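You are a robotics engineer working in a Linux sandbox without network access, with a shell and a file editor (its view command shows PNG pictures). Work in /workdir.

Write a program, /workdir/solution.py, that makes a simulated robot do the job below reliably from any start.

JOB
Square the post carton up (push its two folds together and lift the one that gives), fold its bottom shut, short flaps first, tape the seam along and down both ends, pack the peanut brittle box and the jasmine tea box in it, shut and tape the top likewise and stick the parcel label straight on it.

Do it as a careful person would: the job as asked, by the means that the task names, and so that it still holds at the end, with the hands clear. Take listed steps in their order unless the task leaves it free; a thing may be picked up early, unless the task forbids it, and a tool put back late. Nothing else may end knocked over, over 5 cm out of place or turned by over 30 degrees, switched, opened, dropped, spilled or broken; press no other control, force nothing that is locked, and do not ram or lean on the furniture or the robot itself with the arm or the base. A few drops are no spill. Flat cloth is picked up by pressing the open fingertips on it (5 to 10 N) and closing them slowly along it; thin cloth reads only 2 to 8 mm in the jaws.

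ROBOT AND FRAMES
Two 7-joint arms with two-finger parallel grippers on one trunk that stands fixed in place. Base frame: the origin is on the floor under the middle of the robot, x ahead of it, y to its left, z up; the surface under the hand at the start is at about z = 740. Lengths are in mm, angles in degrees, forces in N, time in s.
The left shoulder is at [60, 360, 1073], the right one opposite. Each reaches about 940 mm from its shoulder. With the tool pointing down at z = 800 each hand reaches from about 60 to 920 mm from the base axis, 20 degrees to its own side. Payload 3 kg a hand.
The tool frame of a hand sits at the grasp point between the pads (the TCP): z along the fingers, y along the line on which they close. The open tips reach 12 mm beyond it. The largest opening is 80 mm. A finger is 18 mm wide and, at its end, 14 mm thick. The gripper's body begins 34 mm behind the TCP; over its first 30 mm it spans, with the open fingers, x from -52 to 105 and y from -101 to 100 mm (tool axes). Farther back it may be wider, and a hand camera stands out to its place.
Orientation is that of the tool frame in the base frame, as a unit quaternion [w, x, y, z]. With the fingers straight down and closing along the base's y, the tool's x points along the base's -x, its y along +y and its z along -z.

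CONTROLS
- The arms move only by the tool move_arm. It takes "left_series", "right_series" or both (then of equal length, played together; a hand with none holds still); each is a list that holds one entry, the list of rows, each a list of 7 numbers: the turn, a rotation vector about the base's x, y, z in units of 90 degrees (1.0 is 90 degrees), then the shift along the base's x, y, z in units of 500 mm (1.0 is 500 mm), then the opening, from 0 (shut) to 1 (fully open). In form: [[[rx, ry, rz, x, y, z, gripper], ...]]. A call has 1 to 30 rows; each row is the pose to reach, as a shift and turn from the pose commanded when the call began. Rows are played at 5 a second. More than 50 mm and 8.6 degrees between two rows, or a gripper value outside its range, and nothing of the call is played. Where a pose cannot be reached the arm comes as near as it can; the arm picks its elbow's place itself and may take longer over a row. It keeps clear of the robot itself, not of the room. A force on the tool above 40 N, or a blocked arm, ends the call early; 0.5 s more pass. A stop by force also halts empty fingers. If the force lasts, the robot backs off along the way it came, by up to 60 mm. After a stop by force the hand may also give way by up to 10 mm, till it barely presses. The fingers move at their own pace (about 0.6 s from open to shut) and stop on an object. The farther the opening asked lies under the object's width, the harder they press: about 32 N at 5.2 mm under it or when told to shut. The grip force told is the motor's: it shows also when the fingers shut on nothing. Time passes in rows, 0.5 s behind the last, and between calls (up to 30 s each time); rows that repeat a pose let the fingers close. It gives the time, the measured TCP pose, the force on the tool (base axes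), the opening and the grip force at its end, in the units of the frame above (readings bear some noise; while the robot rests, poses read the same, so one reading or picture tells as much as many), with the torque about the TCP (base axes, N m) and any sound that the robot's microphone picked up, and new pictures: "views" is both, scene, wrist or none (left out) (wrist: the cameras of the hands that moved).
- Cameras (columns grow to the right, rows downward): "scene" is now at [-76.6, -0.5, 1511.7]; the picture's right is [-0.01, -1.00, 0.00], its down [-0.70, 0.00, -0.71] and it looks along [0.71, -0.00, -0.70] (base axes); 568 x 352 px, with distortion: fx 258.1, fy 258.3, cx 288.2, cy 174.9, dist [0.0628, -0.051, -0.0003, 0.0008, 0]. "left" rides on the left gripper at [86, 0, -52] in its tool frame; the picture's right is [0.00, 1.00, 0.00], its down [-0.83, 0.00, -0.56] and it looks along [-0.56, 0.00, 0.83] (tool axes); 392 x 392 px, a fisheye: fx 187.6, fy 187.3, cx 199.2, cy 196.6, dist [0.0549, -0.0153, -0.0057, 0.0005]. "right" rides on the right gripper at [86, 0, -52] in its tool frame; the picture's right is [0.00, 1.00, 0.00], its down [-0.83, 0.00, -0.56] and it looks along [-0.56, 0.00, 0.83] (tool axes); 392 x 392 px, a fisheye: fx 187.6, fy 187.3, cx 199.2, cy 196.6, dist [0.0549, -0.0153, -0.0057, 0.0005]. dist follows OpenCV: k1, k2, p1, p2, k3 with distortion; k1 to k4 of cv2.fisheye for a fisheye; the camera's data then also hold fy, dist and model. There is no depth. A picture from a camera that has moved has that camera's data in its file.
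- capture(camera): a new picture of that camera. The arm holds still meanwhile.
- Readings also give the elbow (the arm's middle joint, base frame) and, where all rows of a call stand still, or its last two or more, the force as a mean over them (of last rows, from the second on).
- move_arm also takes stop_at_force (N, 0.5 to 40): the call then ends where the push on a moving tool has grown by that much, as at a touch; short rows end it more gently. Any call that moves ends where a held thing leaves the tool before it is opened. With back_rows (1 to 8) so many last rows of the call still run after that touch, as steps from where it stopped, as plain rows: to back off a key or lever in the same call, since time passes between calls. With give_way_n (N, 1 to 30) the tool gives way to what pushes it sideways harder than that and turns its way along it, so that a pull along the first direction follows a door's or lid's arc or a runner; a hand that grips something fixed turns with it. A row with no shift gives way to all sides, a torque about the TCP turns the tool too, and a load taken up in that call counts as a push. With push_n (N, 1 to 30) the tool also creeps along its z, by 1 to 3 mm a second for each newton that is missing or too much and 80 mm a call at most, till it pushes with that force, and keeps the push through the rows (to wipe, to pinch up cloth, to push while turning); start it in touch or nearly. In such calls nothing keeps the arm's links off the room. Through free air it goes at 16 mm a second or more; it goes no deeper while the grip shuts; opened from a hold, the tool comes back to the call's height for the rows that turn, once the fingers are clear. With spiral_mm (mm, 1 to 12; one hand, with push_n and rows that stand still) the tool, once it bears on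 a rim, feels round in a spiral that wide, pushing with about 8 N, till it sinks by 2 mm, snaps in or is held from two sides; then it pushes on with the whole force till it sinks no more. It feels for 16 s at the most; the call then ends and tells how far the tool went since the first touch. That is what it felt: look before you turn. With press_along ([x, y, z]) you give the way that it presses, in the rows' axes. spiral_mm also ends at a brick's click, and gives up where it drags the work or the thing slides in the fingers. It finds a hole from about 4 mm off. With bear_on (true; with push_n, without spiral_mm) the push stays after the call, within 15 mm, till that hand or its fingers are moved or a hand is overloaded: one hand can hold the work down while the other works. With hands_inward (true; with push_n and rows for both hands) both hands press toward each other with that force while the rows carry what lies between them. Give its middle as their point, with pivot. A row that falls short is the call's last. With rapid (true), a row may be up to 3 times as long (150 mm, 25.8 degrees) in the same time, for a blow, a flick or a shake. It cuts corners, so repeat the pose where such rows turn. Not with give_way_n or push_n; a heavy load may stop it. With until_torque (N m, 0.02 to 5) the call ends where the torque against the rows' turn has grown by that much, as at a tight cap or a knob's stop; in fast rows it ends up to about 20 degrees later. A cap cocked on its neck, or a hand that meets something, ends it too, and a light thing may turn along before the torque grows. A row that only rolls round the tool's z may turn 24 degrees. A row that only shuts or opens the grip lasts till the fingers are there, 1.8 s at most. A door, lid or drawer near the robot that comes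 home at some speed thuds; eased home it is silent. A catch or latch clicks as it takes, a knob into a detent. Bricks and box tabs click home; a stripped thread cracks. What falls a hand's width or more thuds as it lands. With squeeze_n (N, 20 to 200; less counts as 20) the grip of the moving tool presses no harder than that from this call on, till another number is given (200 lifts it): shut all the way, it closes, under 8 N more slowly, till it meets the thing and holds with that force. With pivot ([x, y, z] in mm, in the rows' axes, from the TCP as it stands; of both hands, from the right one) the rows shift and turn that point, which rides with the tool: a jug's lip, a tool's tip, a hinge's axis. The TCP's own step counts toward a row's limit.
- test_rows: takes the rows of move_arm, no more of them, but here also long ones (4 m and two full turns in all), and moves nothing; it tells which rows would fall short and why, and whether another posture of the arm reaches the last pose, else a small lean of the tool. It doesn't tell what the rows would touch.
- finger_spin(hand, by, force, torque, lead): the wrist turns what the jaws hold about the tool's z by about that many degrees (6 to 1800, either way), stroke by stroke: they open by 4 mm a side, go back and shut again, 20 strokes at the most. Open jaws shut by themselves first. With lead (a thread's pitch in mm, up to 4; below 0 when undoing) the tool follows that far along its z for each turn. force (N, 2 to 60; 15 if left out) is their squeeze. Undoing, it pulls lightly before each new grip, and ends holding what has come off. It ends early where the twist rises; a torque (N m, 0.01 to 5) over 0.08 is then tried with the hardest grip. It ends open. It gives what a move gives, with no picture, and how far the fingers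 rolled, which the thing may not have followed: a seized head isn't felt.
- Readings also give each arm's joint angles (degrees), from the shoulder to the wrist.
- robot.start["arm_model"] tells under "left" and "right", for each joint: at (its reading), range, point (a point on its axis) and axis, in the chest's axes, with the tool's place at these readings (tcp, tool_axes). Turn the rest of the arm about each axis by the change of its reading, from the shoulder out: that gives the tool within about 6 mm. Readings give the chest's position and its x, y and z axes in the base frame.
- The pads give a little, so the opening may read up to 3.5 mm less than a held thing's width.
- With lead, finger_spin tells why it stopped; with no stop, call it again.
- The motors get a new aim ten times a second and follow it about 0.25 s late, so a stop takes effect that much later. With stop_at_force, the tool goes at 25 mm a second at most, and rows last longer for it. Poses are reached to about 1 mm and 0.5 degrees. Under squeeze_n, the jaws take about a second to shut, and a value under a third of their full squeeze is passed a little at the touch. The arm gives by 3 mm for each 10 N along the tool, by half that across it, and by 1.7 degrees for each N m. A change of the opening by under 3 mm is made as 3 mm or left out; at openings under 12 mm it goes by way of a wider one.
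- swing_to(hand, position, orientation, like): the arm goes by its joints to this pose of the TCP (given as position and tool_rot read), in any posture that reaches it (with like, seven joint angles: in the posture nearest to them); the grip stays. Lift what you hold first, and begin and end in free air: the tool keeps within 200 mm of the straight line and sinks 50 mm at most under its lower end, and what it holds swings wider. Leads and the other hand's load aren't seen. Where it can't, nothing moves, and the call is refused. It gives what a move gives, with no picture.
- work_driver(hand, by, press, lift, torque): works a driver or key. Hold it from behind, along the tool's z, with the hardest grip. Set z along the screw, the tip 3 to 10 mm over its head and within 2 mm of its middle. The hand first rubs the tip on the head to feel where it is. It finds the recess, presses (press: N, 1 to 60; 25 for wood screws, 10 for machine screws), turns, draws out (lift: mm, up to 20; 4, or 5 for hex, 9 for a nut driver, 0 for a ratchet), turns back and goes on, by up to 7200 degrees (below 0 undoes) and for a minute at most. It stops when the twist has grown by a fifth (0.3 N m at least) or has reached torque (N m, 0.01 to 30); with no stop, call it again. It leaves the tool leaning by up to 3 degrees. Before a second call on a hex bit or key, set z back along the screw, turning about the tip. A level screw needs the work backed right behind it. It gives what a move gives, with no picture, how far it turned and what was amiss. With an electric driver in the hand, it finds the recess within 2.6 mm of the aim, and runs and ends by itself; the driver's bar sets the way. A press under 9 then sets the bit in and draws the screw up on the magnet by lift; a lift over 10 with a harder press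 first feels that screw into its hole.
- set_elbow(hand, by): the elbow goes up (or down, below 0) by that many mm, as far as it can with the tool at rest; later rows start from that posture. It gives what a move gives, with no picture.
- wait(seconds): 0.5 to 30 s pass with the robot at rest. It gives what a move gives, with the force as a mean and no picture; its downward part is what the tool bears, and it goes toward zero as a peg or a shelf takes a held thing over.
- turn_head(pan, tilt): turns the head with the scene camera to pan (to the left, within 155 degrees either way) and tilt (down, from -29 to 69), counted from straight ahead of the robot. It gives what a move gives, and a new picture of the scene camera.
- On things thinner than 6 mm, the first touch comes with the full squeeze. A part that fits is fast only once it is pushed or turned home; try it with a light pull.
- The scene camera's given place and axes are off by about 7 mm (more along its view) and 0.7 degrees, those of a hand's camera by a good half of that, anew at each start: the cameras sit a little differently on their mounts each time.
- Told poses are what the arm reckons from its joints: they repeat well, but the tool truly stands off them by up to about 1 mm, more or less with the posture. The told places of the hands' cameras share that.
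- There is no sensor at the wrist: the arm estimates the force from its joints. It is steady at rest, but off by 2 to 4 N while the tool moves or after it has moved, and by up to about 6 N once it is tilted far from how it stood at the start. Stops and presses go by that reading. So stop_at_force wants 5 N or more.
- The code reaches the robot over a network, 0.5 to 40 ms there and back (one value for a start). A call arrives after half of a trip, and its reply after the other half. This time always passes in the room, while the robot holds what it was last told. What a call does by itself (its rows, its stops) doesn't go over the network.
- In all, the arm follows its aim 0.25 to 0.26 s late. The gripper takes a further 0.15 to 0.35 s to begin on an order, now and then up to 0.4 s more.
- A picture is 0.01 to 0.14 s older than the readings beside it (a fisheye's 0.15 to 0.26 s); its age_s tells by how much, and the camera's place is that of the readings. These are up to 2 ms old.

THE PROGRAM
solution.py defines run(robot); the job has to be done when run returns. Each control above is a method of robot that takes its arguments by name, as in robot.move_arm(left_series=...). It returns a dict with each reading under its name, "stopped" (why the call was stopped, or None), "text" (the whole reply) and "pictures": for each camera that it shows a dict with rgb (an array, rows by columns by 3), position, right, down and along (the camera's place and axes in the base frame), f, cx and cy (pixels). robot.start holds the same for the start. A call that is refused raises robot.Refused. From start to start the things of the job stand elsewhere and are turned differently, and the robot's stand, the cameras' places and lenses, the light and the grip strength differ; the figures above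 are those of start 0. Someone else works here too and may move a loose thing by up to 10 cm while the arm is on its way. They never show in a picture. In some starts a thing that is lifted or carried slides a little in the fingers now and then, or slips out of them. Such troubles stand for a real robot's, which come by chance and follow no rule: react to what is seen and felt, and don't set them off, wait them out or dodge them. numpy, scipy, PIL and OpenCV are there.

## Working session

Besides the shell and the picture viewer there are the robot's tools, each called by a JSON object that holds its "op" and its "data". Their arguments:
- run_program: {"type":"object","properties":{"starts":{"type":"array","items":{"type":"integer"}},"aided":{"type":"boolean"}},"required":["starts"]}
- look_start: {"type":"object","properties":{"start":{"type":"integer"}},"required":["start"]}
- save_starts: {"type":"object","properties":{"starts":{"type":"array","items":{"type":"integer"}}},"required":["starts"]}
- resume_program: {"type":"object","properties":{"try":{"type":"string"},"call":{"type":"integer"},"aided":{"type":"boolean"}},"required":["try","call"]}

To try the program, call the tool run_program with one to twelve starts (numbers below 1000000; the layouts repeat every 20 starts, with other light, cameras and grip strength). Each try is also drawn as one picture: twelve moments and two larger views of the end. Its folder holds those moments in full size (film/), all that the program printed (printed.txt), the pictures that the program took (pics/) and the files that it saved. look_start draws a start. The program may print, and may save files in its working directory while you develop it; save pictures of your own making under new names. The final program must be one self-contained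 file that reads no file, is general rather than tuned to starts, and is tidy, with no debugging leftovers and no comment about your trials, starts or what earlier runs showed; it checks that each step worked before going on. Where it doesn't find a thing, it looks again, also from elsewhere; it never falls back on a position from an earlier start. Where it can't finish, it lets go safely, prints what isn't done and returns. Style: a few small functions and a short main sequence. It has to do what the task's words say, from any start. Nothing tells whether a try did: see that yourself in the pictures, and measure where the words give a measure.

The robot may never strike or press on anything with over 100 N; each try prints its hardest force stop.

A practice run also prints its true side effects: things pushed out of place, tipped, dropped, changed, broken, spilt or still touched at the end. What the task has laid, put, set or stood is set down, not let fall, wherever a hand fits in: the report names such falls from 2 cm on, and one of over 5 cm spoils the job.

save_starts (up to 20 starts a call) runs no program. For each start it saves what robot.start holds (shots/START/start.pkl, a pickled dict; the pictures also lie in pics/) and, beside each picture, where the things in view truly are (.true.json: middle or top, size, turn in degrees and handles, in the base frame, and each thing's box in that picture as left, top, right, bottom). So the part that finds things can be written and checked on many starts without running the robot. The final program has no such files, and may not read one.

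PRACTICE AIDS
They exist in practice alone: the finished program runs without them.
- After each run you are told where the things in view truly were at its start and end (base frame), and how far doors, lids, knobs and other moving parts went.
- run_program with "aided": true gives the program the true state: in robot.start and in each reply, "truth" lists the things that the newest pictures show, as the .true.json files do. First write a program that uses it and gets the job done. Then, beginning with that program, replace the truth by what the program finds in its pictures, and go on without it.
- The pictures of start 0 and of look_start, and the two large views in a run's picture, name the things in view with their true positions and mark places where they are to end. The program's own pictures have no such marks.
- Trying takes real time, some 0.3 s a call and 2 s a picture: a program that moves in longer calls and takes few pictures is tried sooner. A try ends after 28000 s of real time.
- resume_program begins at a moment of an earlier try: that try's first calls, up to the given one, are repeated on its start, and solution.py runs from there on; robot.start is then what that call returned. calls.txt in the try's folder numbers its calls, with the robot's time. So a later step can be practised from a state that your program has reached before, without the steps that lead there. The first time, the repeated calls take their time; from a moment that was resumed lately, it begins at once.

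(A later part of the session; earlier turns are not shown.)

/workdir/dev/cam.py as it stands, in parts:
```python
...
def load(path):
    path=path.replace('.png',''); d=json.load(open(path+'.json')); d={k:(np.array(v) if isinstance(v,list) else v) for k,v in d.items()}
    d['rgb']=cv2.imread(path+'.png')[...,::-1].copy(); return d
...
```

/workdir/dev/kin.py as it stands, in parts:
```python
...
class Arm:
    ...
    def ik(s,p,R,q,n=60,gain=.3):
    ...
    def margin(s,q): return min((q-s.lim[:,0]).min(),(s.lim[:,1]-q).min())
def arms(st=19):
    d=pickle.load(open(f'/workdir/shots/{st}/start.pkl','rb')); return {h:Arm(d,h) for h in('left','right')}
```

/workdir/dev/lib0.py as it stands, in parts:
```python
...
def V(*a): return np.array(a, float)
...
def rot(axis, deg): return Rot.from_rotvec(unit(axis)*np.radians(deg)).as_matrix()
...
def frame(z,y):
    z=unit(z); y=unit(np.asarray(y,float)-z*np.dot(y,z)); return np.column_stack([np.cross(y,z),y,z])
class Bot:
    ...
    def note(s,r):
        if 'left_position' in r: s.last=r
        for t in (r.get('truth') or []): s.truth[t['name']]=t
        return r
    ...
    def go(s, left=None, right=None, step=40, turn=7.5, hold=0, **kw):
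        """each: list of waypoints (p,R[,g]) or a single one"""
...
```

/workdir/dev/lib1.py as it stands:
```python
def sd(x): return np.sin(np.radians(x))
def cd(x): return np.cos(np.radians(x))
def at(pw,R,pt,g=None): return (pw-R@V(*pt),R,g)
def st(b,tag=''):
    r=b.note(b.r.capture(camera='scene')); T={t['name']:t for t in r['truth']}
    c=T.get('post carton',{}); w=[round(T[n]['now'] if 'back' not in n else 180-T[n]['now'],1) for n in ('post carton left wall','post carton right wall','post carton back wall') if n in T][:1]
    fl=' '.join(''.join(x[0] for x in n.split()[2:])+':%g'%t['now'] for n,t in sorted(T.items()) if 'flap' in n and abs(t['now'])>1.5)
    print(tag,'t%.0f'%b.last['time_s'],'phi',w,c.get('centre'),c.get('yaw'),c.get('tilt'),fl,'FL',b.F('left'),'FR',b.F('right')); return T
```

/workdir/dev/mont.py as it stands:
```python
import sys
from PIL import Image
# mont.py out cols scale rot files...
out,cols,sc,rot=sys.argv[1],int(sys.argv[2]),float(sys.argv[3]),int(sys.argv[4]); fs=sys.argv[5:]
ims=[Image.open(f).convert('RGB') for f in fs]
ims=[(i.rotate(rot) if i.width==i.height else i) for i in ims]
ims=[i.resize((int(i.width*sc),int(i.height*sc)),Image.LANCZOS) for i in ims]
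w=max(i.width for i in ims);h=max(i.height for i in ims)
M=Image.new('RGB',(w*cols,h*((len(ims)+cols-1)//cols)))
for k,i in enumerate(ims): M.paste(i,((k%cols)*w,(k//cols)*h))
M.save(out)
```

{"op": "resume_program", "data": {"try": "014_start19", "call": 9, "aided": true}}

```text
start 19: the program ran to its end; ended at 77 s after 17 calls; force stops 1, the hardest at 40 N; side effects: pc gun is still touched; picture: runs/015_start19/film.png
truly, at the start (base frame, mm): post carton middle [642.0, -225.0, 742.0], turned -90.0 degrees; peanut brittle box middle [614.0, 32.0, 758.0], turned -96.0 degrees; post carton inside top [597.0, -225.0, 818.0], turned -90.0 degrees; jasmine tea box middle [525.0, 179.0, 760.0], turned 162.0 degrees; parcel label middle [717.0, 30.0, 815.0], turned -90.0 degrees; post carton back bottom flap middle [553.0, -375.0, 751.0], turned to 0.0 degrees (shut 90.0, open 0.0); label feeder middle [743.0, 30.0, 777.0], turned -90.0 degrees; post carton front bottom flap middle [553.0, -225.0, 742.0], turned to 0.0 degrees (shut 90.0, open 0.0); post carton left bottom flap middle [557.0, -190.0, 748.0], turned to 0.0 degrees (shut 90.0, open 0.0); post carton back wall middle [642.0, -375.0, 751.0], turned to 178.0 degrees (shut 90.0, open 0.0); post carton left wall middle [642.0, -190.0, 748.0], turned to 2.0 degrees (shut 90.0, open 0.0); post carton back top flap middle [731.0, -375.0, 751.0], turned to 0.0 degrees (shut 90.0, open 0.0); post carton front top flap middle [731.0, -225.0, 742.0], turned to 0.0 degrees (shut 90.0, open 0.0); post carton left top flap middle [727.0, -190.0, 748.0], turned to 0.0 degrees (shut 90.0, open 0.0); red tape gun middle [651.0, -636.0, 769.0], turned 10.0 degrees
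truly, at the end (base frame, mm): post carton middle [644.0, -329.0, 742.0], turned -90.0 degrees; peanut brittle box middle [614.0, 32.0, 758.0], turned -96.0 degrees; post carton inside top [600.0, -330.0, 818.0], turned -90.0 degrees; jasmine tea box middle [525.0, 179.0, 760.0], turned 162.0 degrees; parcel label middle [717.0, 30.0, 815.0], turned -90.0 degrees; red tape gun middle [651.0, -636.0, 769.0], turned 10.0 degrees; post carton left wall middle [644.0, -286.0, 778.0], turned to 25.6 degrees (shut 90.0, open 0.0); post carton right bottom flap middle [560.0, -508.0, 774.0], turned to -0.0 degrees (shut 90.0, open 0.0); post carton left bottom flap middle [559.0, -287.0, 778.0], turned to 0.0 degrees (shut 90.0, open 0.0); post carton left top flap middle [729.0, -286.0, 778.0], turned to 0.0 degrees (shut 90.0, open 0.0); post carton back wall middle [645.0, -465.0, 810.0], turned to 154.4 degrees (shut 90.0, open 0.0); post carton back bottom flap middle [556.0, -465.0, 810.0], turned to 0.0 degrees (shut 90.0, open 0.0); post carton back top flap middle [734.0, -464.0, 810.0], turned to 0.0 degrees (shut 90.0, open 0.0); post carton front bottom flap middle [555.0, -330.0, 742.0], turned to 0.2 degrees (shut 90.0, open 0.0); post carton front top flap middle [733.0, -329.0, 742.0], turned to 0.1 degrees (shut 90.0, open 0.0); label feeder middle [743.0, 30.0, 777.0], turned -90.0 degrees
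truly, parts that move: post carton back bottom flap turns from 90 (shut) to 0 (open) degrees: 0 at the start, 0 to 0 on the way, 0 at the end; post carton front bottom flap turns from 90 (shut) to 0 (open) degrees: 0 at the start, 0 to 0.2 on the way, 0.2 at the end; post carton left bottom flap turns from 90 (shut) to 0 (open) degrees: 0 at the start, 0 to 0 on the way, 0 at the end; post carton back wall turns from 90 (shut) to 0 (open) degrees: 178 at the start, 103.7 to 178 on the way, 154.4 at the end; post carton left wall turns from 90 (shut) to 0 (open) degrees: 2 at the start, 2 to 76.3 on the way, 25.6 at the end; post carton back top flap turns from 90 (shut) to 0 (open) degrees: 0 at the start, 0 to 0 on the way, 0 at the end; post carton front top flap turns from 90 (shut) to 0 (open) degrees: 0 at the start, 0 to 0.1 on the way, 0.1 at the end; post carton left top flap turns from 90 (shut) to 0 (open) degrees: 0 at the start, 0 to 0 on the way, 0 at the end
0 t16 phi [73.3] [645.0, -325.0, 746.0] -90.0 2  FL [ 0.9 10.4 -3.2] FR [ 0.1 -7.3 12.4]
w t41 phi [74.1] [644.0, -327.0, 746.0] -89.0 3  FL [ 0.8  6.2 -3.4] FR [ 0.2 -7.4 13.6]
up5 t43 phi [75.1] [644.0, -328.0, 746.0] -90.0 2  FL [ 1.5  4.6 -3.4] FR [ 0.6 -4.9  5.8]
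up10 t44 phi [76.3] [643.0, -329.0, 747.0] -90.0 2  FL [ 2.2  2.3 -2.9] FR [ 0.3 -3.5  1.1]
60 t46 phi [61.9] [644.0, -329.0, 746.0] -90.0 2  FL [ 2.3  3.  -3.1] FR [ 0.1 -6.7  9.6]
45 t48 phi [45.8] [644.0, -328.0, 746.0] -90.0 2  FL [ 2.5  4.7 -2.9] FR [ 0.9 -7.3  6.9]
30 t51 phi [30.1] [644.0, -327.0, 745.0] -90.0 2  FL [ 2.1  6.  -2.2] FR [ 1.2 -6.9  3.4]
STOP stopped in row 5 (right hand): the force on the tool passed its limit at 40 N (the reading
10 t52 phi [25.4] [643.0, -328.0, 745.0] -90.0 2  FL [ 0.7  1.2 -0.9] FR [-0.5 -1.2  4.6]
w t78 phi [25.6] [644.0, -329.0, 742.0] -90.0 0  FL [ 0.5  1.  -0.6] FR [ 0.5 -1.5  1.9]
```

```bash
cd /workdir/dev; cat > sq.py <<'EOF'
def square(b,tops=(120,130,140)):
    g=b.truth['post carton']; c=V(*g['centre']); c[2]=740
    a=np.radians(g['yaw']+90); fw=V(np.cos(a),np.sin(a),0); lt=np.cross(Z,fw); e=-lt
    R0=frame(-Z,fw)
    pl=c+lt*(110+15)+Z*14; pr=c-lt*(260+16)+Z*15
    b.go(left=(pl+Z*70,R0,0),right=(pr+Z*70,R0,0))
    b.go(left=(pl+Z*10,R0),right=(pr+Z*10,R0),step=20)
    b.go(left=(pl,R0),right=(pr,R0),step=4,hold=1)
    b.go(right=(pr+lt*40,R0),step=3,stop_at_force=7)
    p0=b.cmd['right'][0]; q0=b.cmd['left'][0]
    A0=q0+e*9; A0[2]=743.5
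    def stop(f,A,d=0):
        if f<=50: return at(A+e*(d-3.5*sd(f))-Z*1.5,R0,(-9,0,12))
        R=rot(fw,-max(0,f-80))@R0
        return at(A+e*(66*cd(f)-3.5*sd(f)+d)+Z*(66*sd(f)),R,(-52,0,-40))
    corner=lambda f,A: A+e*(220+150*cd(f)+3.5*sd(f))+Z*150*sd(f)
    d=12
    b.go(right=(p0+lt*d+Z*12,R0),left=(q0-lt*d,R0),step=3,hold=2)
    dd=lambda x: np.interp(x,[0,8,20,40],[d,d,3,1])
    A=lambda f: A0+e*150*(1-cd(min(f,90)))
    def sweep(fs):
        b.go(left=[stop(f,A(f),dd(f)) for f in fs],right=[at(corner(f,A(f))-e*dd(f)-Z*3,R0,(9,0,12)) for f in fs],hold=1)
    sweep([6,8,10,13,16,20,25,30,35,40]); st(b,40)
    sweep(np.linspace(44,76,9)); st(b,76)
    fs=np.linspace(70,20,11)
    b.go(left=[stop(f,A(f)) for f in fs],right=[at(corner(f,A(f))-Z*3,R0,(9,0,12)) for f in fs])
    p=b.cmd['right'][0]; b.go(right=[(p+e*15,R0),(p+e*15+Z*90,R0)]); st(b,'rest')
    t=12;w=70; zt=-sd(t)*e-cd(t)*Z; RV=frame(zt,lt)
    def vee(f,A,press=0,out=0):
        C=corner(f,A)+e*(out+max(0,14*(np.tan(np.radians(f-90))-np.tan(np.radians(t))))*(f>90))+Z*(3.5-press)
        return at(C-e*w/cd(t),RV,(0,w/2,12),w/80)
    v=vee(19,A(19),0,15); b.go(right=[(v[0]+Z*90,RV,w/80),(v[0]+Z*30,RV)]); b.go(right=v,step=8); st(b,'down')
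    b.go(right=vee(19,A(19)),step=5); st(b,'in')
    pr=lambda f: np.interp(f,[19,30,70,88,100,115],[0,-2,-2,4,4,0])
    for fs in np.linspace(23,55,9),np.linspace(59,92,9):
        b.go(right=[vee(f,A(f),pr(f)) for f in fs],left=[stop(f,A(f)) for f in fs],hold=1); st(b,fs[-1])
    p,R=b.cmd['left']; b.go(left=[(p+lt*20+Z*5,R),(p+lt*30+Z*130,R0),(p+lt*150+Z*200,R0)],step=30); st(b,'free')
    f0=94
    for top in tops:
        b.go(right=[vee(f,A(f),pr(f)) for f in np.linspace(f0,top,10)],hold=1); st(b,top)
        b.go(right=[vee(f,A(f),pr(f)) for f in np.linspace(top,90,8)],hold=1); st(b,90)
        b.go(right=[vee(f,A(90),np.interp(f,[80,90],[-3,4])) for f in np.linspace(88,60,8)],hold=1); T=st(b,'rel')
        break
def run(robot):
    b=Bot(robot); square(b,(135,))
EOF
cat lib0.py lib1.py sq.py > ../solution.py
```

```text
(no output)
```

{"op": "run_program", "data": {"starts": [19], "aided": true}}

```text
start 19: the program ran to its end; ended at 40 s after 29 calls; force stops 0; side effects: pc carton back is still touched; picture: runs/016_start19/film.png
truly, at the start (base frame, mm): post carton middle [642.0, -225.0, 742.0], turned -90.0 degrees; peanut brittle box middle [614.0, 32.0, 758.0], turned -96.0 degrees; post carton inside top [597.0, -225.0, 818.0], turned -90.0 degrees; jasmine tea box middle [525.0, 179.0, 760.0], turned 162.0 degrees; parcel label middle [717.0, 30.0, 815.0], turned -90.0 degrees; post carton back bottom flap middle [553.0, -375.0, 751.0], turned to 0.0 degrees (shut 90.0, open 0.0); label feeder middle [743.0, 30.0, 777.0], turned -90.0 degrees; post carton front bottom flap middle [553.0, -225.0, 742.0], turned to 0.0 degrees (shut 90.0, open 0.0); post carton left bottom flap middle [557.0, -190.0, 748.0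], turned to 0.0 degrees (shut 90.0, open 0.0); post carton back wall middle [642.0, -375.0, 751.0], turned to 178.0 degrees (shut 90.0, open 0.0); post carton left wall middle [642.0, -190.0, 748.0], turned to 2.0 degrees (shut 90.0, open 0.0); post carton back top flap middle [731.0, -375.0, 751.0], turned to 0.0 degrees (shut 90.0, open 0.0); post carton front top flap middle [731.0, -225.0, 742.0], turned to 0.0 degrees (shut 90.0, open 0.0); post carton left top flap middle [727.0, -190.0, 748.0], turned to 0.0 degrees (shut 90.0, open 0.0); red tape gun middle [651.0, -636.0, 769.0], turned 10.0 degrees
truly, at the end (base frame, mm): post carton middle [646.0, -361.0, 742.0], turned -91.0 degrees; peanut brittle box middle [614.0, 32.0, 758.0], turned -96.0 degrees; jasmine tea box middle [525.0, 179.0, 760.0], turned 162.0 degrees; parcel label middle [717.0, 30.0, 815.0], turned -90.0 degrees; post carton right wall middle [645.0, -508.0, 809.0], turned to 61.4 degrees (shut 90.0, open 0.0); post carton back wall middle [646.0, -432.0, 877.0], turned to 118.6 degrees (shut 90.0, open 0.0); post carton right bottom flap middle [560.0, -507.0, 809.0], turned to -0.0 degrees (shut 90.0, open 0.0); post carton right top flap middle [730.0, -509.0, 809.0], turned to -0.0 degrees (shut 90.0, open 0.0); post carton back bottom flap middle [557.0, -431.0, 877.0], turned to 0.0 degrees (shut 90.0, open 0.0); post carton back top flap middle [734.0, -433.0, 877.0], turned to 0.0 degrees (shut 90.0, open 0.0); red tape gun middle [651.0, -636.0, 769.0], turned 10.0 degrees; label feeder middle [743.0, 30.0, 777.0], turned -90.0 degrees; post carton front bottom flap middle [558.0, -360.0, 742.0], turned to 0.1 degrees (shut 90.0, open 0.0); post carton front top flap middle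 [735.0, -362.0, 742.0], turned to 0.3 degrees (shut 90.0, open 0.0); post carton left wall middle [647.0, -285.0, 810.0], turned to 61.4 degrees (shut 90.0, open 0.0); post carton left bottom flap middle [562.0, -284.0, 810.0], turned to 0.0 degrees (shut 90.0, open 0.0)
truly, parts that move: post carton back bottom flap turns from 90 (shut) to 0 (open) degrees: 0 at the start, 0 to 0 on the way, 0 at the end; post carton front bottom flap turns from 90 (shut) to 0 (open) degrees: 0 at the start, 0 to 0.1 on the way, 0.1 at the end; post carton left bottom flap turns from 90 (shut) to 0 (open) degrees: 0 at the start, 0 to 0 on the way, 0 at the end; post carton back wall turns from 90 (shut) to 0 (open) degrees: 178 at the start, 45 to 178 on the way, 118.6 at the end; post carton left wall turns from 90 (shut) to 0 (open) degrees: 2 at the start, 2 to 135 on the way, 61.4 at the end; post carton back top flap turns from 90 (shut) to 0 (open) degrees: 0 at the start, 0 to 0 on the way, 0 at the end; post carton front top flap turns from 90 (shut) to 0 (open) degrees: 0 at the start, 0 to 0.3 on the way, 0.3 at the end; post carton left top flap turns from 90 (shut) to 0 (open) degrees: 0 at the start, 0 to 0 on the way, 0 at the end
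STOP stopped in row 8 (right hand): the force on the tool changed by as much as was asked; the 
40 t13 phi [35.2] [644.0, -249.0, 744.0] -90.0 1  FL [ 0.1  3.9 -0.4] FR [ 1.1 -4.8  1.2]
76 t15 phi [57.5] [647.0, -302.0, 747.0] -90.0 3  FL [ 1.5 14.4  2.2] FR [ -0.3 -12.9   1.8]
rest t19 phi [18.0] [645.0, -225.0, 742.0] -90.0 0  FL [-0.9  0.7 -1.2] FR [ 0.9 -2.3 -0.9]
down t24 phi [18.0] [645.0, -225.0, 742.0] -90.0 0  FL [ 0.6 -0.5 -1. ] FR [ 0.3 -1.8 -0.4]
in t25 phi [18.2] [646.0, -224.0, 742.0] -90.0 0  FL [ 1.5  1.  -1.1] FR [ 0.4 -5.4 -0.3]
55.0 t28 phi [51.2] [646.0, -274.0, 744.0] -90.0 1  FL [ 0.9  2.1 -1.5] FR [-0.1 -2.  -0.5]
92.0 t30 phi [80.3] [648.0, -342.0, 742.0] -91.0 0  FL [ 1.1 17.3  4. ] FR [  0.2 -14.4   5.2]
free t33 phi [82.5] [648.0, -342.0, 742.0] -91.0 0  FL [ 2.2 -0.8 -2.9] FR [ 0.8 -3.9  7. ]
135 t36 phi [135.0] [646.0, -361.0, 742.0] -91.0 0  FL [ 1.2 -1.2 -1.2] FR [ 1.  -0.8  3.2]
90 t38 phi [92.3] [646.0, -361.0, 742.0] -91.0 0  FL [ 1.1 -1.5 -1.3] FR [-2.4 -0.9 10.4]
rel t40 phi [61.4] [646.0, -361.0, 742.0] -91.0 0  FL [ 1.  -1.4 -1.4] FR [ 0.  -3.1  1.6]
```

```bash
cd /workdir/dev; tail -8 ../runs/016_start19/calls.txt; cat > t3.py <<'EOF'
def run(robot):
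    b=Bot(robot); e=-Y
    p,R=b.cmd['right']; g=b.g['right']
    arc=lambda f:(p+e*150*(cd(f)-cd(135))+Z*150*(sd(f)-sd(135)),R)
    b.go(right=[arc(f) for f in np.linspace(138,158,8)],hold=2); st(b,158)
    b.go(right=[arc(f) for f in np.linspace(160,166,4)],hold=2); st(b,166)
    b.go(right=[arc(f) for f in np.linspace(160,120,8)],hold=2); st(b,120)
    b.go(right=[(arc(f)[0]+Z*4,R) for f in np.linspace(115,90,6)],hold=2); st(b,90)
    b.go(right=[(arc(f)[0]+Z*6,R) for f in np.linspace(85,70,4)],hold=2); st(b,70)
    b.go(right=[(arc(f)[0]+Z*6,R) for f in np.linspace(65,50,4)],hold=2); st(b,50)
    b.go(right=[(arc(50)[0]+e*20+Z*6,R),(arc(50)[0]+e*20+Z*120,R)],hold=2); st(b,'free')
EOF
cat lib0.py lib1.py t3.py > ../solution.py
```

```text
22 33.0 s move_arm
23 33.0 s capture
24 35.8 s move_arm
25 35.8 s capture
26 38.1 s move_arm
27 38.1 s capture
28 40.4 s move_arm
29 40.4 s capture
```

{"op": "resume_program", "data": {"try": "016_start19", "call": 25, "aided": true}}

```text
start 19: the program ran to its end; ended at 46 s after 14 calls; force stops 3, the hardest at 49 N; side effects: none; picture: runs/017_start19/film.png
truly, at the start (base frame, mm): post carton middle [642.0, -225.0, 742.0], turned -90.0 degrees; peanut brittle box middle [614.0, 32.0, 758.0], turned -96.0 degrees; post carton inside top [597.0, -225.0, 818.0], turned -90.0 degrees; jasmine tea box middle [525.0, 179.0, 760.0], turned 162.0 degrees; parcel label middle [717.0, 30.0, 815.0], turned -90.0 degrees; post carton back bottom flap middle [553.0, -375.0, 751.0], turned to 0.0 degrees (shut 90.0, open 0.0); label feeder middle [743.0, 30.0, 777.0], turned -90.0 degrees; post carton front bottom flap middle [553.0, -225.0, 742.0], turned to 0.0 degrees (shut 90.0, open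 0.0); post carton left bottom flap middle [557.0, -190.0, 748.0], turned to 0.0 degrees (shut 90.0, open 0.0); post carton back wall middle [642.0, -375.0, 751.0], turned to 178.0 degrees (shut 90.0, open 0.0); post carton left wall middle [642.0, -190.0, 748.0], turned to 2.0 degrees (shut 90.0, open 0.0); post carton back top flap middle [731.0, -375.0, 751.0], turned to 0.0 degrees (shut 90.0, open 0.0); post carton front top flap middle [731.0, -225.0, 742.0], turned to 0.0 degrees (shut 90.0, open 0.0); post carton left top flap middle [727.0, -190.0, 748.0], turned to 0.0 degrees (shut 90.0, open 0.0); red tape gun middle [651.0, -636.0, 769.0], turned 10.0 degrees
truly, at the end (base frame, mm): post carton middle [649.0, -332.0, 742.0], turned -90.0 degrees; peanut brittle box middle [614.0, 32.0, 758.0], turned -96.0 degrees; post carton inside top [604.0, -332.0, 818.0], turned -90.0 degrees; jasmine tea box middle [525.0, 179.0, 760.0], turned 162.0 degrees; parcel label middle [717.0, 30.0, 815.0], turned -90.0 degrees; post carton back wall middle [649.0, -418.0, 869.0], turned to 124.8 degrees (shut 90.0, open 0.0); post carton right wall middle [648.0, -487.0, 804.0], turned to 55.2 degrees (shut 90.0, open 0.0); post carton back bottom flap middle [560.0, -418.0, 869.0], turned to 0.0 degrees (shut 90.0, open 0.0); post carton back top flap middle [738.0, -418.0, 869.0], turned to 0.0 degrees (shut 90.0, open 0.0); post carton right bottom flap middle [564.0, -486.0, 804.0], turned to -0.0 degrees (shut 90.0, open 0.0); post carton right top flap middle [733.0, -487.0, 804.0], turned to -0.0 degrees (shut 90.0, open 0.0); red tape gun middle [651.0, -636.0, 769.0], turned 10.0 degrees; label feeder middle [743.0, 30.0, 777.0], turned -90.0 degrees; post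 carton left wall middle [649.0, -264.0, 806.0], turned to 55.2 degrees (shut 90.0, open 0.0); post carton left bottom flap middle [564.0, -263.0, 806.0], turned to 0.0 degrees (shut 90.0, open 0.0); post carton left top flap middle [734.0, -264.0, 806.0], turned to 0.0 degrees (shut 90.0, open 0.0)
truly, parts that move: post carton back bottom flap turns from 90 (shut) to 0 (open) degrees: 0 at the start, 0 to 0 on the way, 0 at the end; post carton front bottom flap turns from 90 (shut) to 0 (open) degrees: 0 at the start, 0 to 0.1 on the way, 0.1 at the end; post carton left bottom flap turns from 90 (shut) to 0 (open) degrees: 0 at the start, 0 to 0 on the way, 0 at the end; post carton back wall turns from 90 (shut) to 0 (open) degrees: 178 at the start, 45 to 178 on the way, 124.8 at the end; post carton left wall turns from 90 (shut) to 0 (open) degrees: 2 at the start, 2 to 135 on the way, 55.2 at the end; post carton back top flap turns from 90 (shut) to 0 (open) degrees: 0 at the start, 0 to 0 on the way, 0 at the end; post carton front top flap turns from 90 (shut) to 0 (open) degrees: 0 at the start, 0 to 0.2 on the way, 0.2 at the end; post carton left top flap turns from 90 (shut) to 0 (open) degrees: 0 at the start, 0 to 0 on the way, 0 at the end
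STOP stopped in row 5 (right hand): the force on the tool passed its limit at 49 N (the reading
158 t37 phi [135.0] [650.0, -352.0, 742.0] -91.0 0  FL [ 0.4  0.  -1.2] FR [1.5 0.3 2.1]
STOP stopped in row 2 (right hand): the force on the tool passed its limit at 45 N (the reading
166 t38 phi [135.0] [651.0, -349.0, 742.0] -91.0 0  FL [ 2.3 -0.5 -2.7] FR [1.4 0.1 3.8]
STOP stopped in row 2 (right hand): the force on the tool passed its limit at 45 N (the reading
120 t39 phi [135.0] [652.0, -348.0, 742.0] -90.0 0  FL [ 1.5  0.5 -2.9] FR [-1.3  0.4  4.8]
90 t41 phi [86.0] [649.0, -353.0, 742.0] -91.0 0  FL [ 0.8 -0.4 -2.1] FR [ 0.1 -1.   0.5]
70 t43 phi [80.3] [649.0, -353.0, 742.0] -91.0 0  FL [ 1.   0.1 -2.3] FR [-0.3 -1.7  4.6]
50 t45 phi [52.6] [649.0, -332.0, 742.0] -90.0 0  FL [ 0.9  0.  -2.4] FR [ 1.1 -0.7  0.6]
free t46 phi [55.2] [649.0, -332.0, 742.0] -90.0 0  FL [ 0.6  0.7 -2. ] FR [ 0.2 -1.  -1. ]
```

```bash
cd /workdir/dev; cat > t3.py <<'EOF'
def run(robot):
    b=Bot(robot); e=-Y
    p,R=b.cmd['right']; g=b.g['right']
    arc=lambda f:(p+e*150*(cd(f)-cd(135))+Z*150*(sd(f)-sd(135)),R)
    for f0,f1 in((133,125),(123,115),(113,105),(103,95),(93,85)):
        b.go(right=[(arc(f)[0]+Z*12,R) for f in np.linspace(f0,f1,4)],hold=2); st(b,f1)
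    p=b.cmd['right'][0]
    b.go(right=[(p+Z*60+e*20,R),(p+Z*120+e*20,R)],hold=2,step=5); st(b,'free')
    b.note(robot.wait(seconds=20)); st(b,'w')
EOF
cat lib0.py lib1.py t3.py > ../solution.py
```

```text
(no output)
```

{"op": "resume_program", "data": {"try": "016_start19", "call": 25, "aided": true}}

```text
start 19: the program ran to its end; ended at 71 s after 14 calls; force stops 0; side effects: none; picture: runs/018_start19/film.png
truly, at the start (base frame, mm): post carton middle [642.0, -225.0, 742.0], turned -90.0 degrees; peanut brittle box middle [614.0, 32.0, 758.0], turned -96.0 degrees; post carton inside top [597.0, -225.0, 818.0], turned -90.0 degrees; jasmine tea box middle [525.0, 179.0, 760.0], turned 162.0 degrees; parcel label middle [717.0, 30.0, 815.0], turned -90.0 degrees; post carton back bottom flap middle [553.0, -375.0, 751.0], turned to 0.0 degrees (shut 90.0, open 0.0); label feeder middle [743.0, 30.0, 777.0], turned -90.0 degrees; post carton front bottom flap middle [553.0, -225.0, 742.0], turned to 0.0 degrees (shut 90.0, open 0.0); post carton left bottom flap middle [557.0, -190.0, 748.0], turned to 0.0 degrees (shut 90.0, open 0.0); post carton back wall middle [642.0, -375.0, 751.0], turned to 178.0 degrees (shut 90.0, open 0.0); post carton left wall middle [642.0, -190.0, 748.0], turned to 2.0 degrees (shut 90.0, open 0.0); post carton back top flap middle [731.0, -375.0, 751.0], turned to 0.0 degrees (shut 90.0, open 0.0); post carton front top flap middle [731.0, -225.0, 742.0], turned to 0.0 degrees (shut 90.0, open 0.0); post carton left top flap middle [727.0, -190.0, 748.0], turned to 0.0 degrees (shut 90.0, open 0.0); red tape gun middle [651.0, -636.0, 769.0], turned 10.0 degrees
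truly, at the end (base frame, mm): post carton middle [646.0, -343.0, 742.0], turned -90.0 degrees; peanut brittle box middle [614.0, 32.0, 758.0], turned -96.0 degrees; jasmine tea box middle [525.0, 179.0, 760.0], turned 162.0 degrees; parcel label middle [717.0, 30.0, 815.0], turned -90.0 degrees; post carton back wall middle [646.0, -384.0, 890.0], turned to 105.7 degrees (shut 90.0, open 0.0); post carton back bottom flap middle [557.0, -383.0, 890.0], turned to 0.0 degrees (shut 90.0, open 0.0); post carton back top flap middle [735.0, -384.0, 890.0], turned to 0.0 degrees (shut 90.0, open 0.0); post carton right wall middle [646.0, -475.0, 815.0], turned to 74.3 degrees (shut 90.0, open 0.0); label feeder middle [743.0, 30.0, 777.0], turned -90.0 degrees; post carton right bottom flap middle [561.0, -475.0, 815.0], turned to -0.0 degrees (shut 90.0, open 0.0); post carton right top flap middle [731.0, -476.0, 815.0], turned to -0.0 degrees (shut 90.0, open 0.0); post carton left wall middle [647.0, -252.0, 816.0], turned to 74.3 degrees (shut 90.0, open 0.0); post carton left bottom flap middle [562.0, -251.0, 816.0], turned to 0.0 degrees (shut 90.0, open 0.0); post carton left top flap middle [732.0, -252.0, 816.0], turned to 0.0 degrees (shut 90.0, open 0.0); red tape gun middle [651.0, -636.0, 769.0], turned 10.0 degrees; post carton front bottom flap middle [557.0, -343.0, 742.0], turned to 0.1 degrees (shut 90.0, open 0.0)
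truly, parts that move: post carton back bottom flap turns from 90 (shut) to 0 (open) degrees: 0 at the start, 0 to 0 on the way, 0 at the end; post carton front bottom flap turns from 90 (shut) to 0 (open) degrees: 0 at the start, 0 to 0.1 on the way, 0.1 at the end; post carton left bottom flap turns from 90 (shut) to 0 (open) degrees: 0 at the start, 0 to 0 on the way, 0 at the end; post carton back wall turns from 90 (shut) to 0 (open) degrees: 178 at the start, 45 to 178 on the way, 105.7 at the end; post carton left wall turns from 90 (shut) to 0 (open) degrees: 2 at the start, 2 to 135 on the way, 74.3 at the end; post carton back top flap turns from 90 (shut) to 0 (open) degrees: 0 at the start, 0 to 0 on the way, 0 at the end; post carton front top flap turns from 90 (shut) to 0 (open) degrees: 0 at the start, 0 to 0 on the way, 0 at the end; post carton left top flap turns from 90 (shut) to 0 (open) degrees: 0 at the start, 0 to 0 on the way, 0 at the end
125 t38 phi [117.0] [646.0, -350.0, 742.0] -90.0 0  FL [ 0.3 -0.9 -1.2] FR [ 0.8 -0.9 -1.1]
115 t39 phi [104.0] [646.0, -344.0, 742.0] -90.0 0  FL [ 0.  -1.1 -1.2] FR [-0.3 -1.2 -1.6]
105 t41 phi [93.5] [646.0, -344.0, 742.0] -90.0 0  FL [ 0.  -1.  -1.1] FR [-0.3 -2.8 -1.6]
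95 t43 phi [82.0] [646.0, -343.0, 742.0] -90.0 0  FL [ 0.1 -0.9 -1. ] FR [-0.3 -1.3  0.8]
85 t44 phi [74.3] [646.0, -343.0, 742.0] -90.0 0  FL [ 0.  -1.  -1.1] FR [0.7 0.9 0.2]
free t50 phi [74.3] [646.0, -343.0, 742.0] -90.0 0  FL [ 0.  -1.  -1.1] FR [ 1.  -0.6 -1.4]
w t71 phi [74.3] [646.0, -343.0, 742.0] -90.0 0  FL [ 0. -1. -1.] FR [ 1.  -0.6 -1.5]
```

```bash
cd /workdir/dev; cat > lay.py <<'EOF'
import json,numpy as np
def layouts():
    out=[]
    for s in range(20):
        T={}
        for c in('scene','left','right'):
            try:
                for t in json.load(open(f'/workdir/shots/{s}/pics/000_{c}.true.json'))['things']: T[t['name']]=t
            except Exception as e: pass
        out.append(T)
    return out
EOF
cat > k1.py <<'EOF'
exec(open('lib0.py').read()); exec(open('lib1.py').read())
from kin import *; from lay import *
A=arms(); L=layouts()
print(A['left'].lim.T)
for s,T in enumerate(L):
    g=T['post carton']; c=V(*g['centre']); a=np.radians(g['yaw']+90); fw=V(np.cos(a),np.sin(a),0); lt=np.cross(Z,fw)
    mid=c-lt*75
    o=[]
    for n in('peanut brittle box','jasmine tea box','label feeder','red tape gun'):
        if n in T:
            d=V(*T[n]['centre'])-mid; o.append('%s(%d,%d,%d)'%(n[:3],d@fw,d@lt,(T[n]['yaw']-g['yaw']-90+180)%360-180))
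    row=[]
    for az,sg in((0,1),(0,-1),(-25,1),(-25,-1)):
        z=rot(Z,az)@fw; R=frame(z,sg*Z); p=mid-lt*40-fw*112; p[2]=889
        best=None
        for q0 in([-60,40,0,110,90,90,0],[-60,40,0,110,-90,90,-90],[-30,40,-40,110,90,90,-90],[-90,40,30,110,90,90,-130],[-90,40,30,110,-90,90,90]):
            q,e=A['left'].ik(p,R,q0)
            if e<2 and(best is None or A['left'].margin(q)>best[0]): best=(A['left'].margin(q),q)
        row.append('%d'%best[0] if best else '--')
    print(s,mid[:2].round(),int(np.degrees(a)),*o,row, best[1].round() if best else '')
EOF
python3 k1.py
```

```text
[[-164.  -99. -164.    6. -164.  -33. -209.]
 [ 164.   99.  164.  174.  164.  179.  119.]]
0 [ 692. -167.] -11 pea(-68,291,69) jas(13,464,29) red(92,-346,16) ['33', '35', '0', '0'] [ -14.   87.   70.  107.  164.   59. -156.]
1 [ 500. -376.] -5 pea(-38,353,-152) jas(-102,515,-19) lab(129,396,-68) red(163,-261,-1) ['26', '26', '--', '--'] 
2 [ 592. -300.] 0 pea(-121,271,86) jas(-83,424,-20) lab(101,330,-90) red(9,-336,10) ['33', '33', '13', '38'] [  73.   55.   -8.   83. -126.   56. -119.]
3 [ 628. -223.] 12 pea(-37,301,-32) jas(85,497,-143) lab(139,291,-125) ['32', '32', '40', '42'] [  64.   53.   -1.   86. -122.   65. -124.]
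4 [ 553. -193.] 4 pea(-3,300,-23) jas(-24,460,170) lab(151,322,-107) red(-37,-322,17) ['47', '47', '0', '33'] [  64.   41.    4.  109. -131.   71. -114.]
5 [ 647. -178.] -8 pea(-121,237,170) jas(-159,389,-148) lab(81,347,-104) red(110,-382,14) ['37', '39', '0', '--'] 
6 [ 669. -324.] 12 pea(-119,302,-98) jas(-30,499,-111) lab(68,338,-101) ['--', '--', '15', '14'] [  63.   84.   -2.   31. -108.   54. -148.]
7 [ 605. -181.] 16 pea(84,321,-147) jas(104,479,74) lab(277,278,-134) red(22,-287,-9) ['36', '37', '40', '42'] [  60.   49.    6.   95. -122.   73. -123.]
8 [ 554. -252.] -12 pea(-136,291,-15) jas(-41,457,-24) lab(151,313,-77) red(233,-260,10) ['40', '42', '--', '--'] 
9 [ 556. -183.] -10 pea(-193,303,-173) jas(-134,458,-147) lab(-1,320,-84) red(-12,-258,4) ['38', '40', '0', '0'] [ -12.   91.   70.  123.  164.   78. -163.]
10 [ 563. -199.] 28 pea(96,230,-22) jas(145,318,27) lab(235,124,-122) red(-124,-341,-28) ['12', '12', '40', '40'] [  61.   58.   13.   79. -111.   85. -134.]Traceback (most recent call last):
  File "/workdir/dev/k1.py", line 6, in <module>
    g=T['post carton']; c=V(*g['centre']); a=np.radians(g['yaw']+90); fw=V(np.cos(a),np.sin(a),0); lt=np.cross(Z,fw)
      ~^^^^^^^^^^^^^^^
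KeyError: 'post carton'
```

```bash
cd /workdir/dev; cat > k2.py <<'EOF'
exec(open('lib0.py').read())
from lay import *
L=layouts()
for s,T in enumerate(L):
    if 'post carton' not in T: print(s,'no carton',[n[12:] for n in T if 'carton' in n]); continue
    g=T['post carton']; c=V(*g['centre']); a=np.radians(g['yaw']+90); fw=V(np.cos(a),np.sin(a),0); lt=np.cross(Z,fw)
    o=[]
    for n,t in T.items():
        if 'wall' in n or 'back bottom' in n or 'gun' in n:
            d=V(*t['centre'])-c; o.append('%s(%d,%d,%s)'%(n[4:][-14:],d@fw,d@lt,t.get('now')))
    print(s,g['size'],*sorted(o))
EOF
python3 k2.py; python3 mont.py ../pics/a.png 3 0.8 0 ../shots/{1,7,9,10,11,8}/pics/000_scene.png
```

```text
0 [220.0, 101.0, 4.0] ck bottom flap(-87,-150,0.0) rton back wall(0,-149,178.0) rton left wall(0,35,2.0) tape gun(92,-421,None)
1 [220.0, 101.0, 4.0] ck bottom flap(-87,-150,0.0) rton back wall(1,-150,178.0) rton left wall(0,35,2.0) tape gun(163,-336,None)
2 [220.0, 101.0, 4.0] ck bottom flap(-89,-150,0.0) rton back wall(0,-150,178.0) rton left wall(0,35,2.0) tape gun(9,-411,None)
3 [220.0, 101.0, 4.0] ck bottom flap(-88,-150,0.0) rton back wall(0,-150,178.0) rton left wall(0,34,2.0)
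4 [220.0, 101.0, 4.0] ck bottom flap(-89,-149,0.0) rton back wall(-1,-149,178.0) rton left wall(0,35,2.0) tape gun(-37,-397,None)
5 [220.0, 101.0, 4.0] ck bottom flap(-87,-150,0.0) rton back wall(1,-150,178.0) rton left wall(0,35,2.0) tape gun(110,-457,None)
6 [220.0, 101.0, 4.0] ck bottom flap(-89,-149,0.0) rton back wall(0,-150,178.0) rton left wall(0,34,2.0)
7 [220.0, 101.0, 4.0] ck bottom flap(-89,-149,0.0) rton back wall(-1,-149,178.0) rton left wall(0,35,2.0) tape gun(22,-362,None)
8 [220.0, 101.0, 4.0] ck bottom flap(-88,-149,0.0) rton back wall(0,-149,178.0) rton left wall(0,35,2.0) tape gun(233,-335,None)
9 [220.0, 101.0, 4.0] ck bottom flap(-89,-149,0.0) rton back wall(0,-150,178.0) rton left wall(0,34,2.0) tape gun(-12,-333,None)
10 [220.0, 101.0, 4.0] ck bottom flap(-87,-150,0.0) rton back wall(0,-149,178.0) rton left wall(0,35,2.0) tape gun(-124,-416,None)
11 no carton ['inside', 'back bottom flap', 'back wall', 'front bottom flap', 'left bottom flap', 'left wall', 'back top flap', 'left top flap']
12 [220.0, 101.0, 4.0] ck bottom flap(-88,-149,0.0) rton back wall(0,-149,178.0) rton left wall(0,35,2.0) tape gun(106,-355,None)
13 [220.0, 101.0, 4.0] ck bottom flap(-88,-150,0.0) rton back wall(1,-150,178.0) rton left wall(0,35,2.0) tape gun(-21,-365,None)
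14 [220.0, 101.0, 4.0] ck bottom flap(-89,-150,0.0) rton back wall(0,-150,178.0) rton left wall(0,35,2.0)
15 [220.0, 101.0, 4.0] ck bottom flap(-87,-149,0.0) rton back wall(0,-149,178.0) rton left wall(0,35,2.0)
16 [220.0, 101.0, 4.0] ck bottom flap(-90,-149,0.0) rton back wall(-1,-150,178.0) rton left wall(0,34,2.0) tape gun(82,-416,None)
17 [220.0, 101.0, 4.0] ck bottom flap(-89,-149,0.0) rton back wall(0,-149,178.0) rton left wall(0,35,2.0)
18 [220.0, 101.0, 4.0] ck bottom flap(-88,-151,0.0) rton back wall(0,-150,178.0) rton left wall(0,35,2.0) tape gun(-46,-429,None)
19 [220.0, 101.0, 4.0] ck bottom flap(-89,-150,0.0) rton back wall(0,-150,178.0) rton left wall(0,35,2.0) tape gun(9,-411,None)
```

View /workdir/pics/a.png

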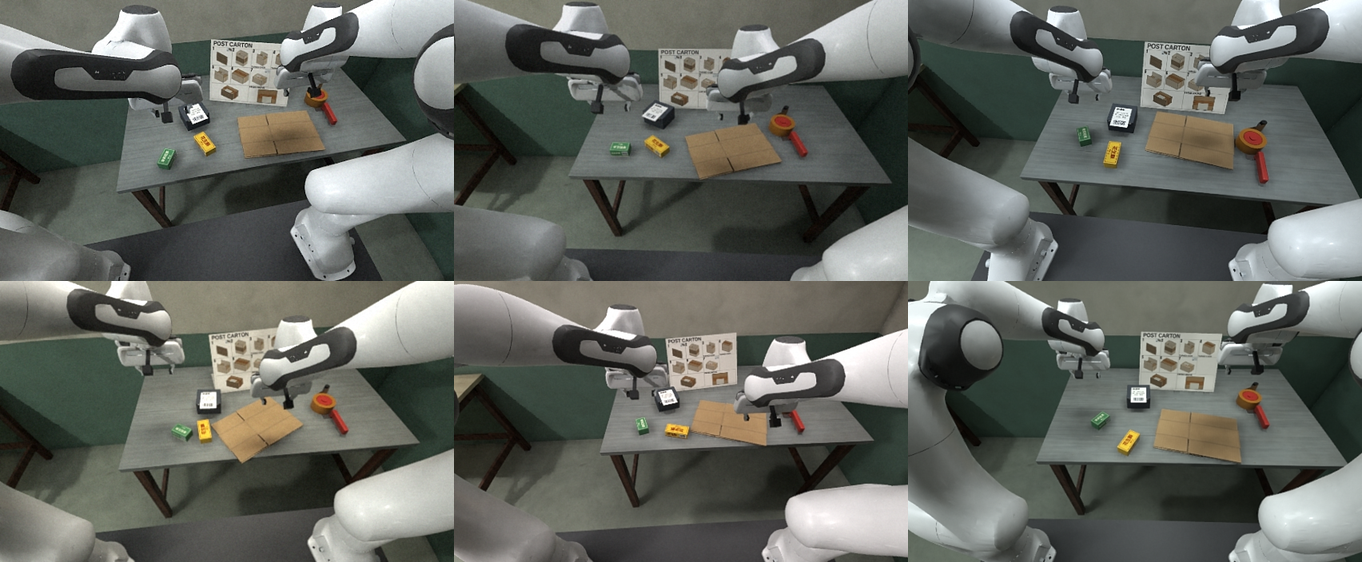

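```bash
cd /workdir/dev; cat >> kin.py <<'EOF'
from scipy.spatial.transform import Slerp
def follow(arm,poses,q):
    """min joint margin & max error along waypoints"""
    q,e=arm.ik(*poses[0],q); Q=[q]; m=arm.margin(q); E=e
    for (p0,R0),(p1,R1) in zip(poses,poses[1:]):
        rv=Rot.from_matrix(R1@R0.T).as_rotvec(); n=max(2,int(np.degrees(np.linalg.norm(rv))/12),int(np.linalg.norm(p1-p0)/60))
        for t in np.linspace(0,1,n+1)[1:]:
            q,e=arm.ik(p0+(p1-p0)*t,Rot.from_rotvec(rv*t).as_matrix()@R0,q,n=16); m=min(m,arm.margin(q)); E=max(E,e)
        Q.append(q)
    return m,E,Q
def best(arm,poses,n=14,seed=0,top=1):
    rng=np.random.default_rng(seed); out=[]
    for i in range(n):
        q0=[rng.uniform(-90,90),rng.uniform(10,70),rng.uniform(-30,30),100,rng.uniform(-140,140),rng.uniform(40,120),rng.uniform(-180,90)]
        q,e=arm.ik(*poses[0],q0)
        if e>3: continue
        m,E,Q=follow(arm,poses,q)
        if E<6: out.append((m,Q))
    out.sort(key=lambda x:-x[0]); return out[:top]
EOF
cat > k1.py <<'EOF'
exec(open('lib0.py').read()); exec(open('lib1.py').read())
from kin import *
A=arms()
for c in (V(646,-383,0),V(560,-200,0),V(680,-250,0)):
  for az,sg in((0,1),(0,-1),(-25,-1)):
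    for yaw in(90,-90):
        R=frame(rot(Z,az)@X,sg*Z); p=c-X*114+Z*890
        R1=rot(Y,90)@R; p1=c+X*70+Z*990
        R2=rot(Z,yaw)@R1; p2=V(c[0],c[1]+50,0)+rot(Z,yaw)@X*77+Z*980
        o=best(A['left'],[(p-R[:,2]*60,R),(p,R),(p1,R1),(p2,R2)],n=8)
        print(c[:2],az,sg,yaw,*([round(o[0][0]),o[0][1][0].round(),o[0][1][-1].round()] if o else []))
EOF
time python3 k1.py
```

```text
[ 646. -383.] 0 1 90
[ 646. -383.] 0 1 -90
[ 646. -383.] 0 -1 90
[ 646. -383.] 0 -1 -90
[ 646. -383.] -25 -1 90
[ 646. -383.] -25 -1 -90
[ 560. -200.] 0 1 90
[ 560. -200.] 0 1 -90
[ 560. -200.] 0 -1 90
[ 560. -200.] 0 -1 -90
[ 560. -200.] -25 -1 90 3 [  80.   32.  -10.  127. -130.   71. -103.] [-14.  38.  66. 109. -70.  55. -94.]
[ 560. -200.] -25 -1 -90
[ 680. -250.] 0 1 90
[ 680. -250.] 0 1 -90
[ 680. -250.] 0 -1 90
[ 680. -250.] 0 -1 -90
[ 680. -250.] -25 -1 90
[ 680. -250.] -25 -1 -90
real	0m10.267s
user	0m9.301s
sys	0m0.056s
```

```bash
cd /workdir/dev; cat > k1.py <<'EOF'
exec(open('lib0.py').read()); exec(open('lib1.py').read())
from kin import *
A=arms()
for c in (V(646,-300,0),V(560,-200,0),V(680,-230,0),V(500,-300,0)):
  for az,sg in((0,1),(0,-1),(-25,-1),(-25,1)):
        R=frame(rot(Z,az)@X,sg*Z); p=c-X*114+Z*890
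        R1=rot(Y,90)@R; p1=c+Y*40+Z*990
        row=[]
        for yaw in(0,90,-90):
            R2=rot(Z,yaw)@R1; p2=V(c[0],c[1]+40,0)+rot(Z,yaw)@X*77*abs(yaw/90)+Z*980
            o=best(A['left'],[(p-R[:,2]*60,R),(p,R),(p1,R1),(p2,R2)],n=6)
            row.append(round(o[0][0]) if o else '--')
            if o and yaw==0: qq=o[0][1][0].round(),o[0][1][2].round()
        print(c[:2],az,sg,row,*(qq if row[0]!='--' else []))
EOF
time python3 k1.py
```

```text
[ 646. -300.] 0 1 ['--', '--', '--']
[ 646. -300.] 0 -1 ['--', '--', '--']
[ 646. -300.] -25 -1 ['--', '--', '--']
[ 646. -300.] -25 1 [34, 34, '--'] [  86.   49.  -26.   98. -125.   53.   74.] [ 28.  65.  38.  43. -17.  61. -43.]
[ 560. -200.] 0 1 [56, 56, 43] [  74.   41.    3.  110. -103.   85.   61.] [ 29.  38.  24.  79. -16.  67. -36.]
[ 560. -200.] 0 -1 [8, 8, '--'] [  62.   42.   16.  110. -109.   92. -121.] [   5.   55.   64.   77.  -49.   78. -201.]
[ 560. -200.] -25 -1 [11, 11, '--'] [  80.   32.  -10.  127. -130.   71. -103.] [ -14.   64.   78.   95.  -56.   53. -198.]
[ 560. -200.] -25 1 [31, 31, '--'] [  80.   32.  -10.  127. -130.   71.   77.] [  3.  37.  47.  99. -12.  38. -42.]
[ 680. -230.] 0 1 ['--', '--', '--']
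[ 680. -230.] 0 -1 ['--', '--', '--']
[ 680. -230.] -25 -1 ['--', '--', '--']
[ 680. -230.] -25 1 [29, 29, '--'] [  81.   43.  -24.  108. -135.   56.   81.] [ 15.  59.  43.  57. -19.  57. -46.]
[ 500. -300.] 0 1 [46, 46, '--'] [ 81.  52.   4.  89. -97.  88.  51.] [ 37.  49.  30.  62. -23.  74. -26.]
[ 500. -300.] 0 -1 [11, 11, '--'] [  74.   53.   13.   89. -103.   93. -130.] [  24.   59.   58.   61.  -47.   82. -198.]
[ 500. -300.] -25 -1 [15, 15, '--'] [  82.   39.   -4.  111. -121.   72. -114.] [   4.   58.   67.   87.  -48.   48. -194.]
[ 500. -300.] -25 1 [43, 43, '--'] [  87.   40.   -9.  111. -119.   69.   68.] [ 20.  40.  40.  90. -14.  38. -32.]
real	0m17.598s
user	0m15.975s
sys	0m0.111s
```

```bash
cd /workdir/dev; cat > sq.py <<'EOF'
def flat(b):
    g=b.truth['post carton']; c=V(*g['centre']); c[2]=740
    a=np.radians(g['yaw']+90); fw=V(np.cos(a),np.sin(a),0); return c-np.cross(Z,fw)*75,fw
def slide(b,m,fw,m1,fw1):
    P=lambda m,fw,s,z:(m+np.cross(Z,fw)*s*130+Z*z,frame(-Z,fw),0)
    b.go(left=P(m,fw,1,90),right=P(m,fw,-1,90))
    b.go(left=P(m,fw,1,32),right=P(m,fw,-1,32),step=20)
    b.go(left=P(m,fw,1,19),right=P(m,fw,-1,19),step=4,hold=2); st(b,'press')
    b.go(left=P(m1,fw1,1,19),right=P(m1,fw1,-1,19),step=8,turn=2,hold=2); st(b,'slid')
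    b.go(left=P(m1,fw1,1,80),right=P(m1,fw1,-1,80),step=20)
def square(b,m,fw):
    lt=np.cross(Z,fw); e=-lt
    R0=frame(-Z,fw)
    pl=m+lt*(185+15)+Z*14; pr=m-lt*(185+16)+Z*15
    b.go(left=(pl+Z*70,R0,0),right=(pr+Z*70,R0,0))
    b.go(left=(pl+Z*10,R0),right=(pr+Z*10,R0),step=20)
    b.go(left=(pl,R0),right=(pr,R0),step=4,hold=1)
    b.go(right=(pr+lt*40,R0),step=3,stop_at_force=7)
    p0=b.cmd['right'][0]; q0=b.cmd['left'][0]
    A0=q0+e*9; A0[2]=743.5
    def stop(f,A,d=0):
        tau=np.interp(f,[42,72],[0,28]); s=tau/3
        return at(A+e*(s*cd(f)-3.5*sd(f)+d)+Z*(s*sd(f)-1.5),rot(fw,-tau)@R0,(-9,0,12))
    corner=lambda f,A: A+e*(220+150*cd(f)+3.5*sd(f))+Z*150*sd(f)
    d=12
    b.go(right=(p0+lt*d+Z*12,R0),left=(q0-lt*d,R0),step=3,hold=2)
    dd=lambda x: np.interp(x,[0,8,20,40],[d,d,3,2])
    A=lambda f: A0+e*min(80,150*(1-cd(f)))
    fs=[6,8,10,13,16,20,25,30,35,40,45,50,55,58]
    b.go(left=[stop(f,A(f),dd(f)) for f in fs],right=[at(corner(f,A(f))-e*dd(f)-Z*3,R0,(9,0,12)) for f in fs],hold=1); st(b,58)
    fs=np.linspace(52,16,8)
    b.go(left=[stop(f,A(f)) for f in fs],right=[at(corner(f,A(f))-Z*3,R0,(9,0,12)) for f in fs])
    p=b.cmd['right'][0]; b.go(right=[(p+e*8,R0),(p+e*8+Z*90,R0)]); st(b,'rest')
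    t=12;w=70; zt=-sd(t)*e-cd(t)*Z; RV=frame(zt,lt)
    def vee(f,A,press=0,out=0):
        C=corner(f,A)+e*(out+max(0,14*(np.tan(np.radians(f-90))-np.tan(np.radians(t))))*(f>90))+Z*(3.5-press)
        return at(C-e*w/cd(t),RV,(0,w/2,12),w/80)
    v=vee(16,A(16),0,10); b.go(right=[(v[0]+Z*90,RV,w/80),(v[0]+Z*30,RV)]); b.go(right=v,step=8)
    b.go(right=vee(16,A(16)),step=5); st(b,'in')
    pr=lambda f: np.interp(f,[16,30,62,76,100,115],[0,-2,-2,4,4,0])
    for fs in np.linspace(20,55,9),np.linspace(59,78,6):
        b.go(right=[vee(f,A(f),pr(f)) for f in fs],left=[stop(f,A(f),2) for f in fs],hold=1); st(b,fs[-1])
    fs=np.linspace(81,93,5)
    p,R=b.cmd['left']
    b.go(right=[vee(f,A(f),pr(f)) for f in fs],left=[(p+lt*80*(cd(78)-cd(f)),R) for f in fs],hold=1); st(b,fs[-1])
    p,R=b.cmd['left']; b.go(left=[(p+lt*10+Z*40,R),(p+lt*30+Z*130,R0),(p+lt*150+Z*200,R0)],step=30)
    for k in range(2):
        b.go(right=[vee(f,A(f),pr(f)) for f in np.linspace(96,133,10)],hold=10); st(b,133)
        b.go(right=[vee(f,A(f),np.interp(f,[100,130],[-2,0])) for f in np.linspace(130,92,8)],hold=1); st(b,92)
    b.go(right=[vee(f,A(f),np.interp(f,[84,90],[-8,-4])) for f in np.linspace(90,75,6)]+[vee(75,A(90),-60,10)],hold=1,step=10); st(b,'rel')
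def run(robot):
    b=Bot(robot); m,fw=flat(b); m1=m+V(-10,-10,0); slide(b,m,fw,m1,rot(Z,3)@fw); square(b,m1,rot(Z,3)@fw)
EOF
cat lib0.py lib1.py sq.py > ../solution.py
```

```text
(no output)
```

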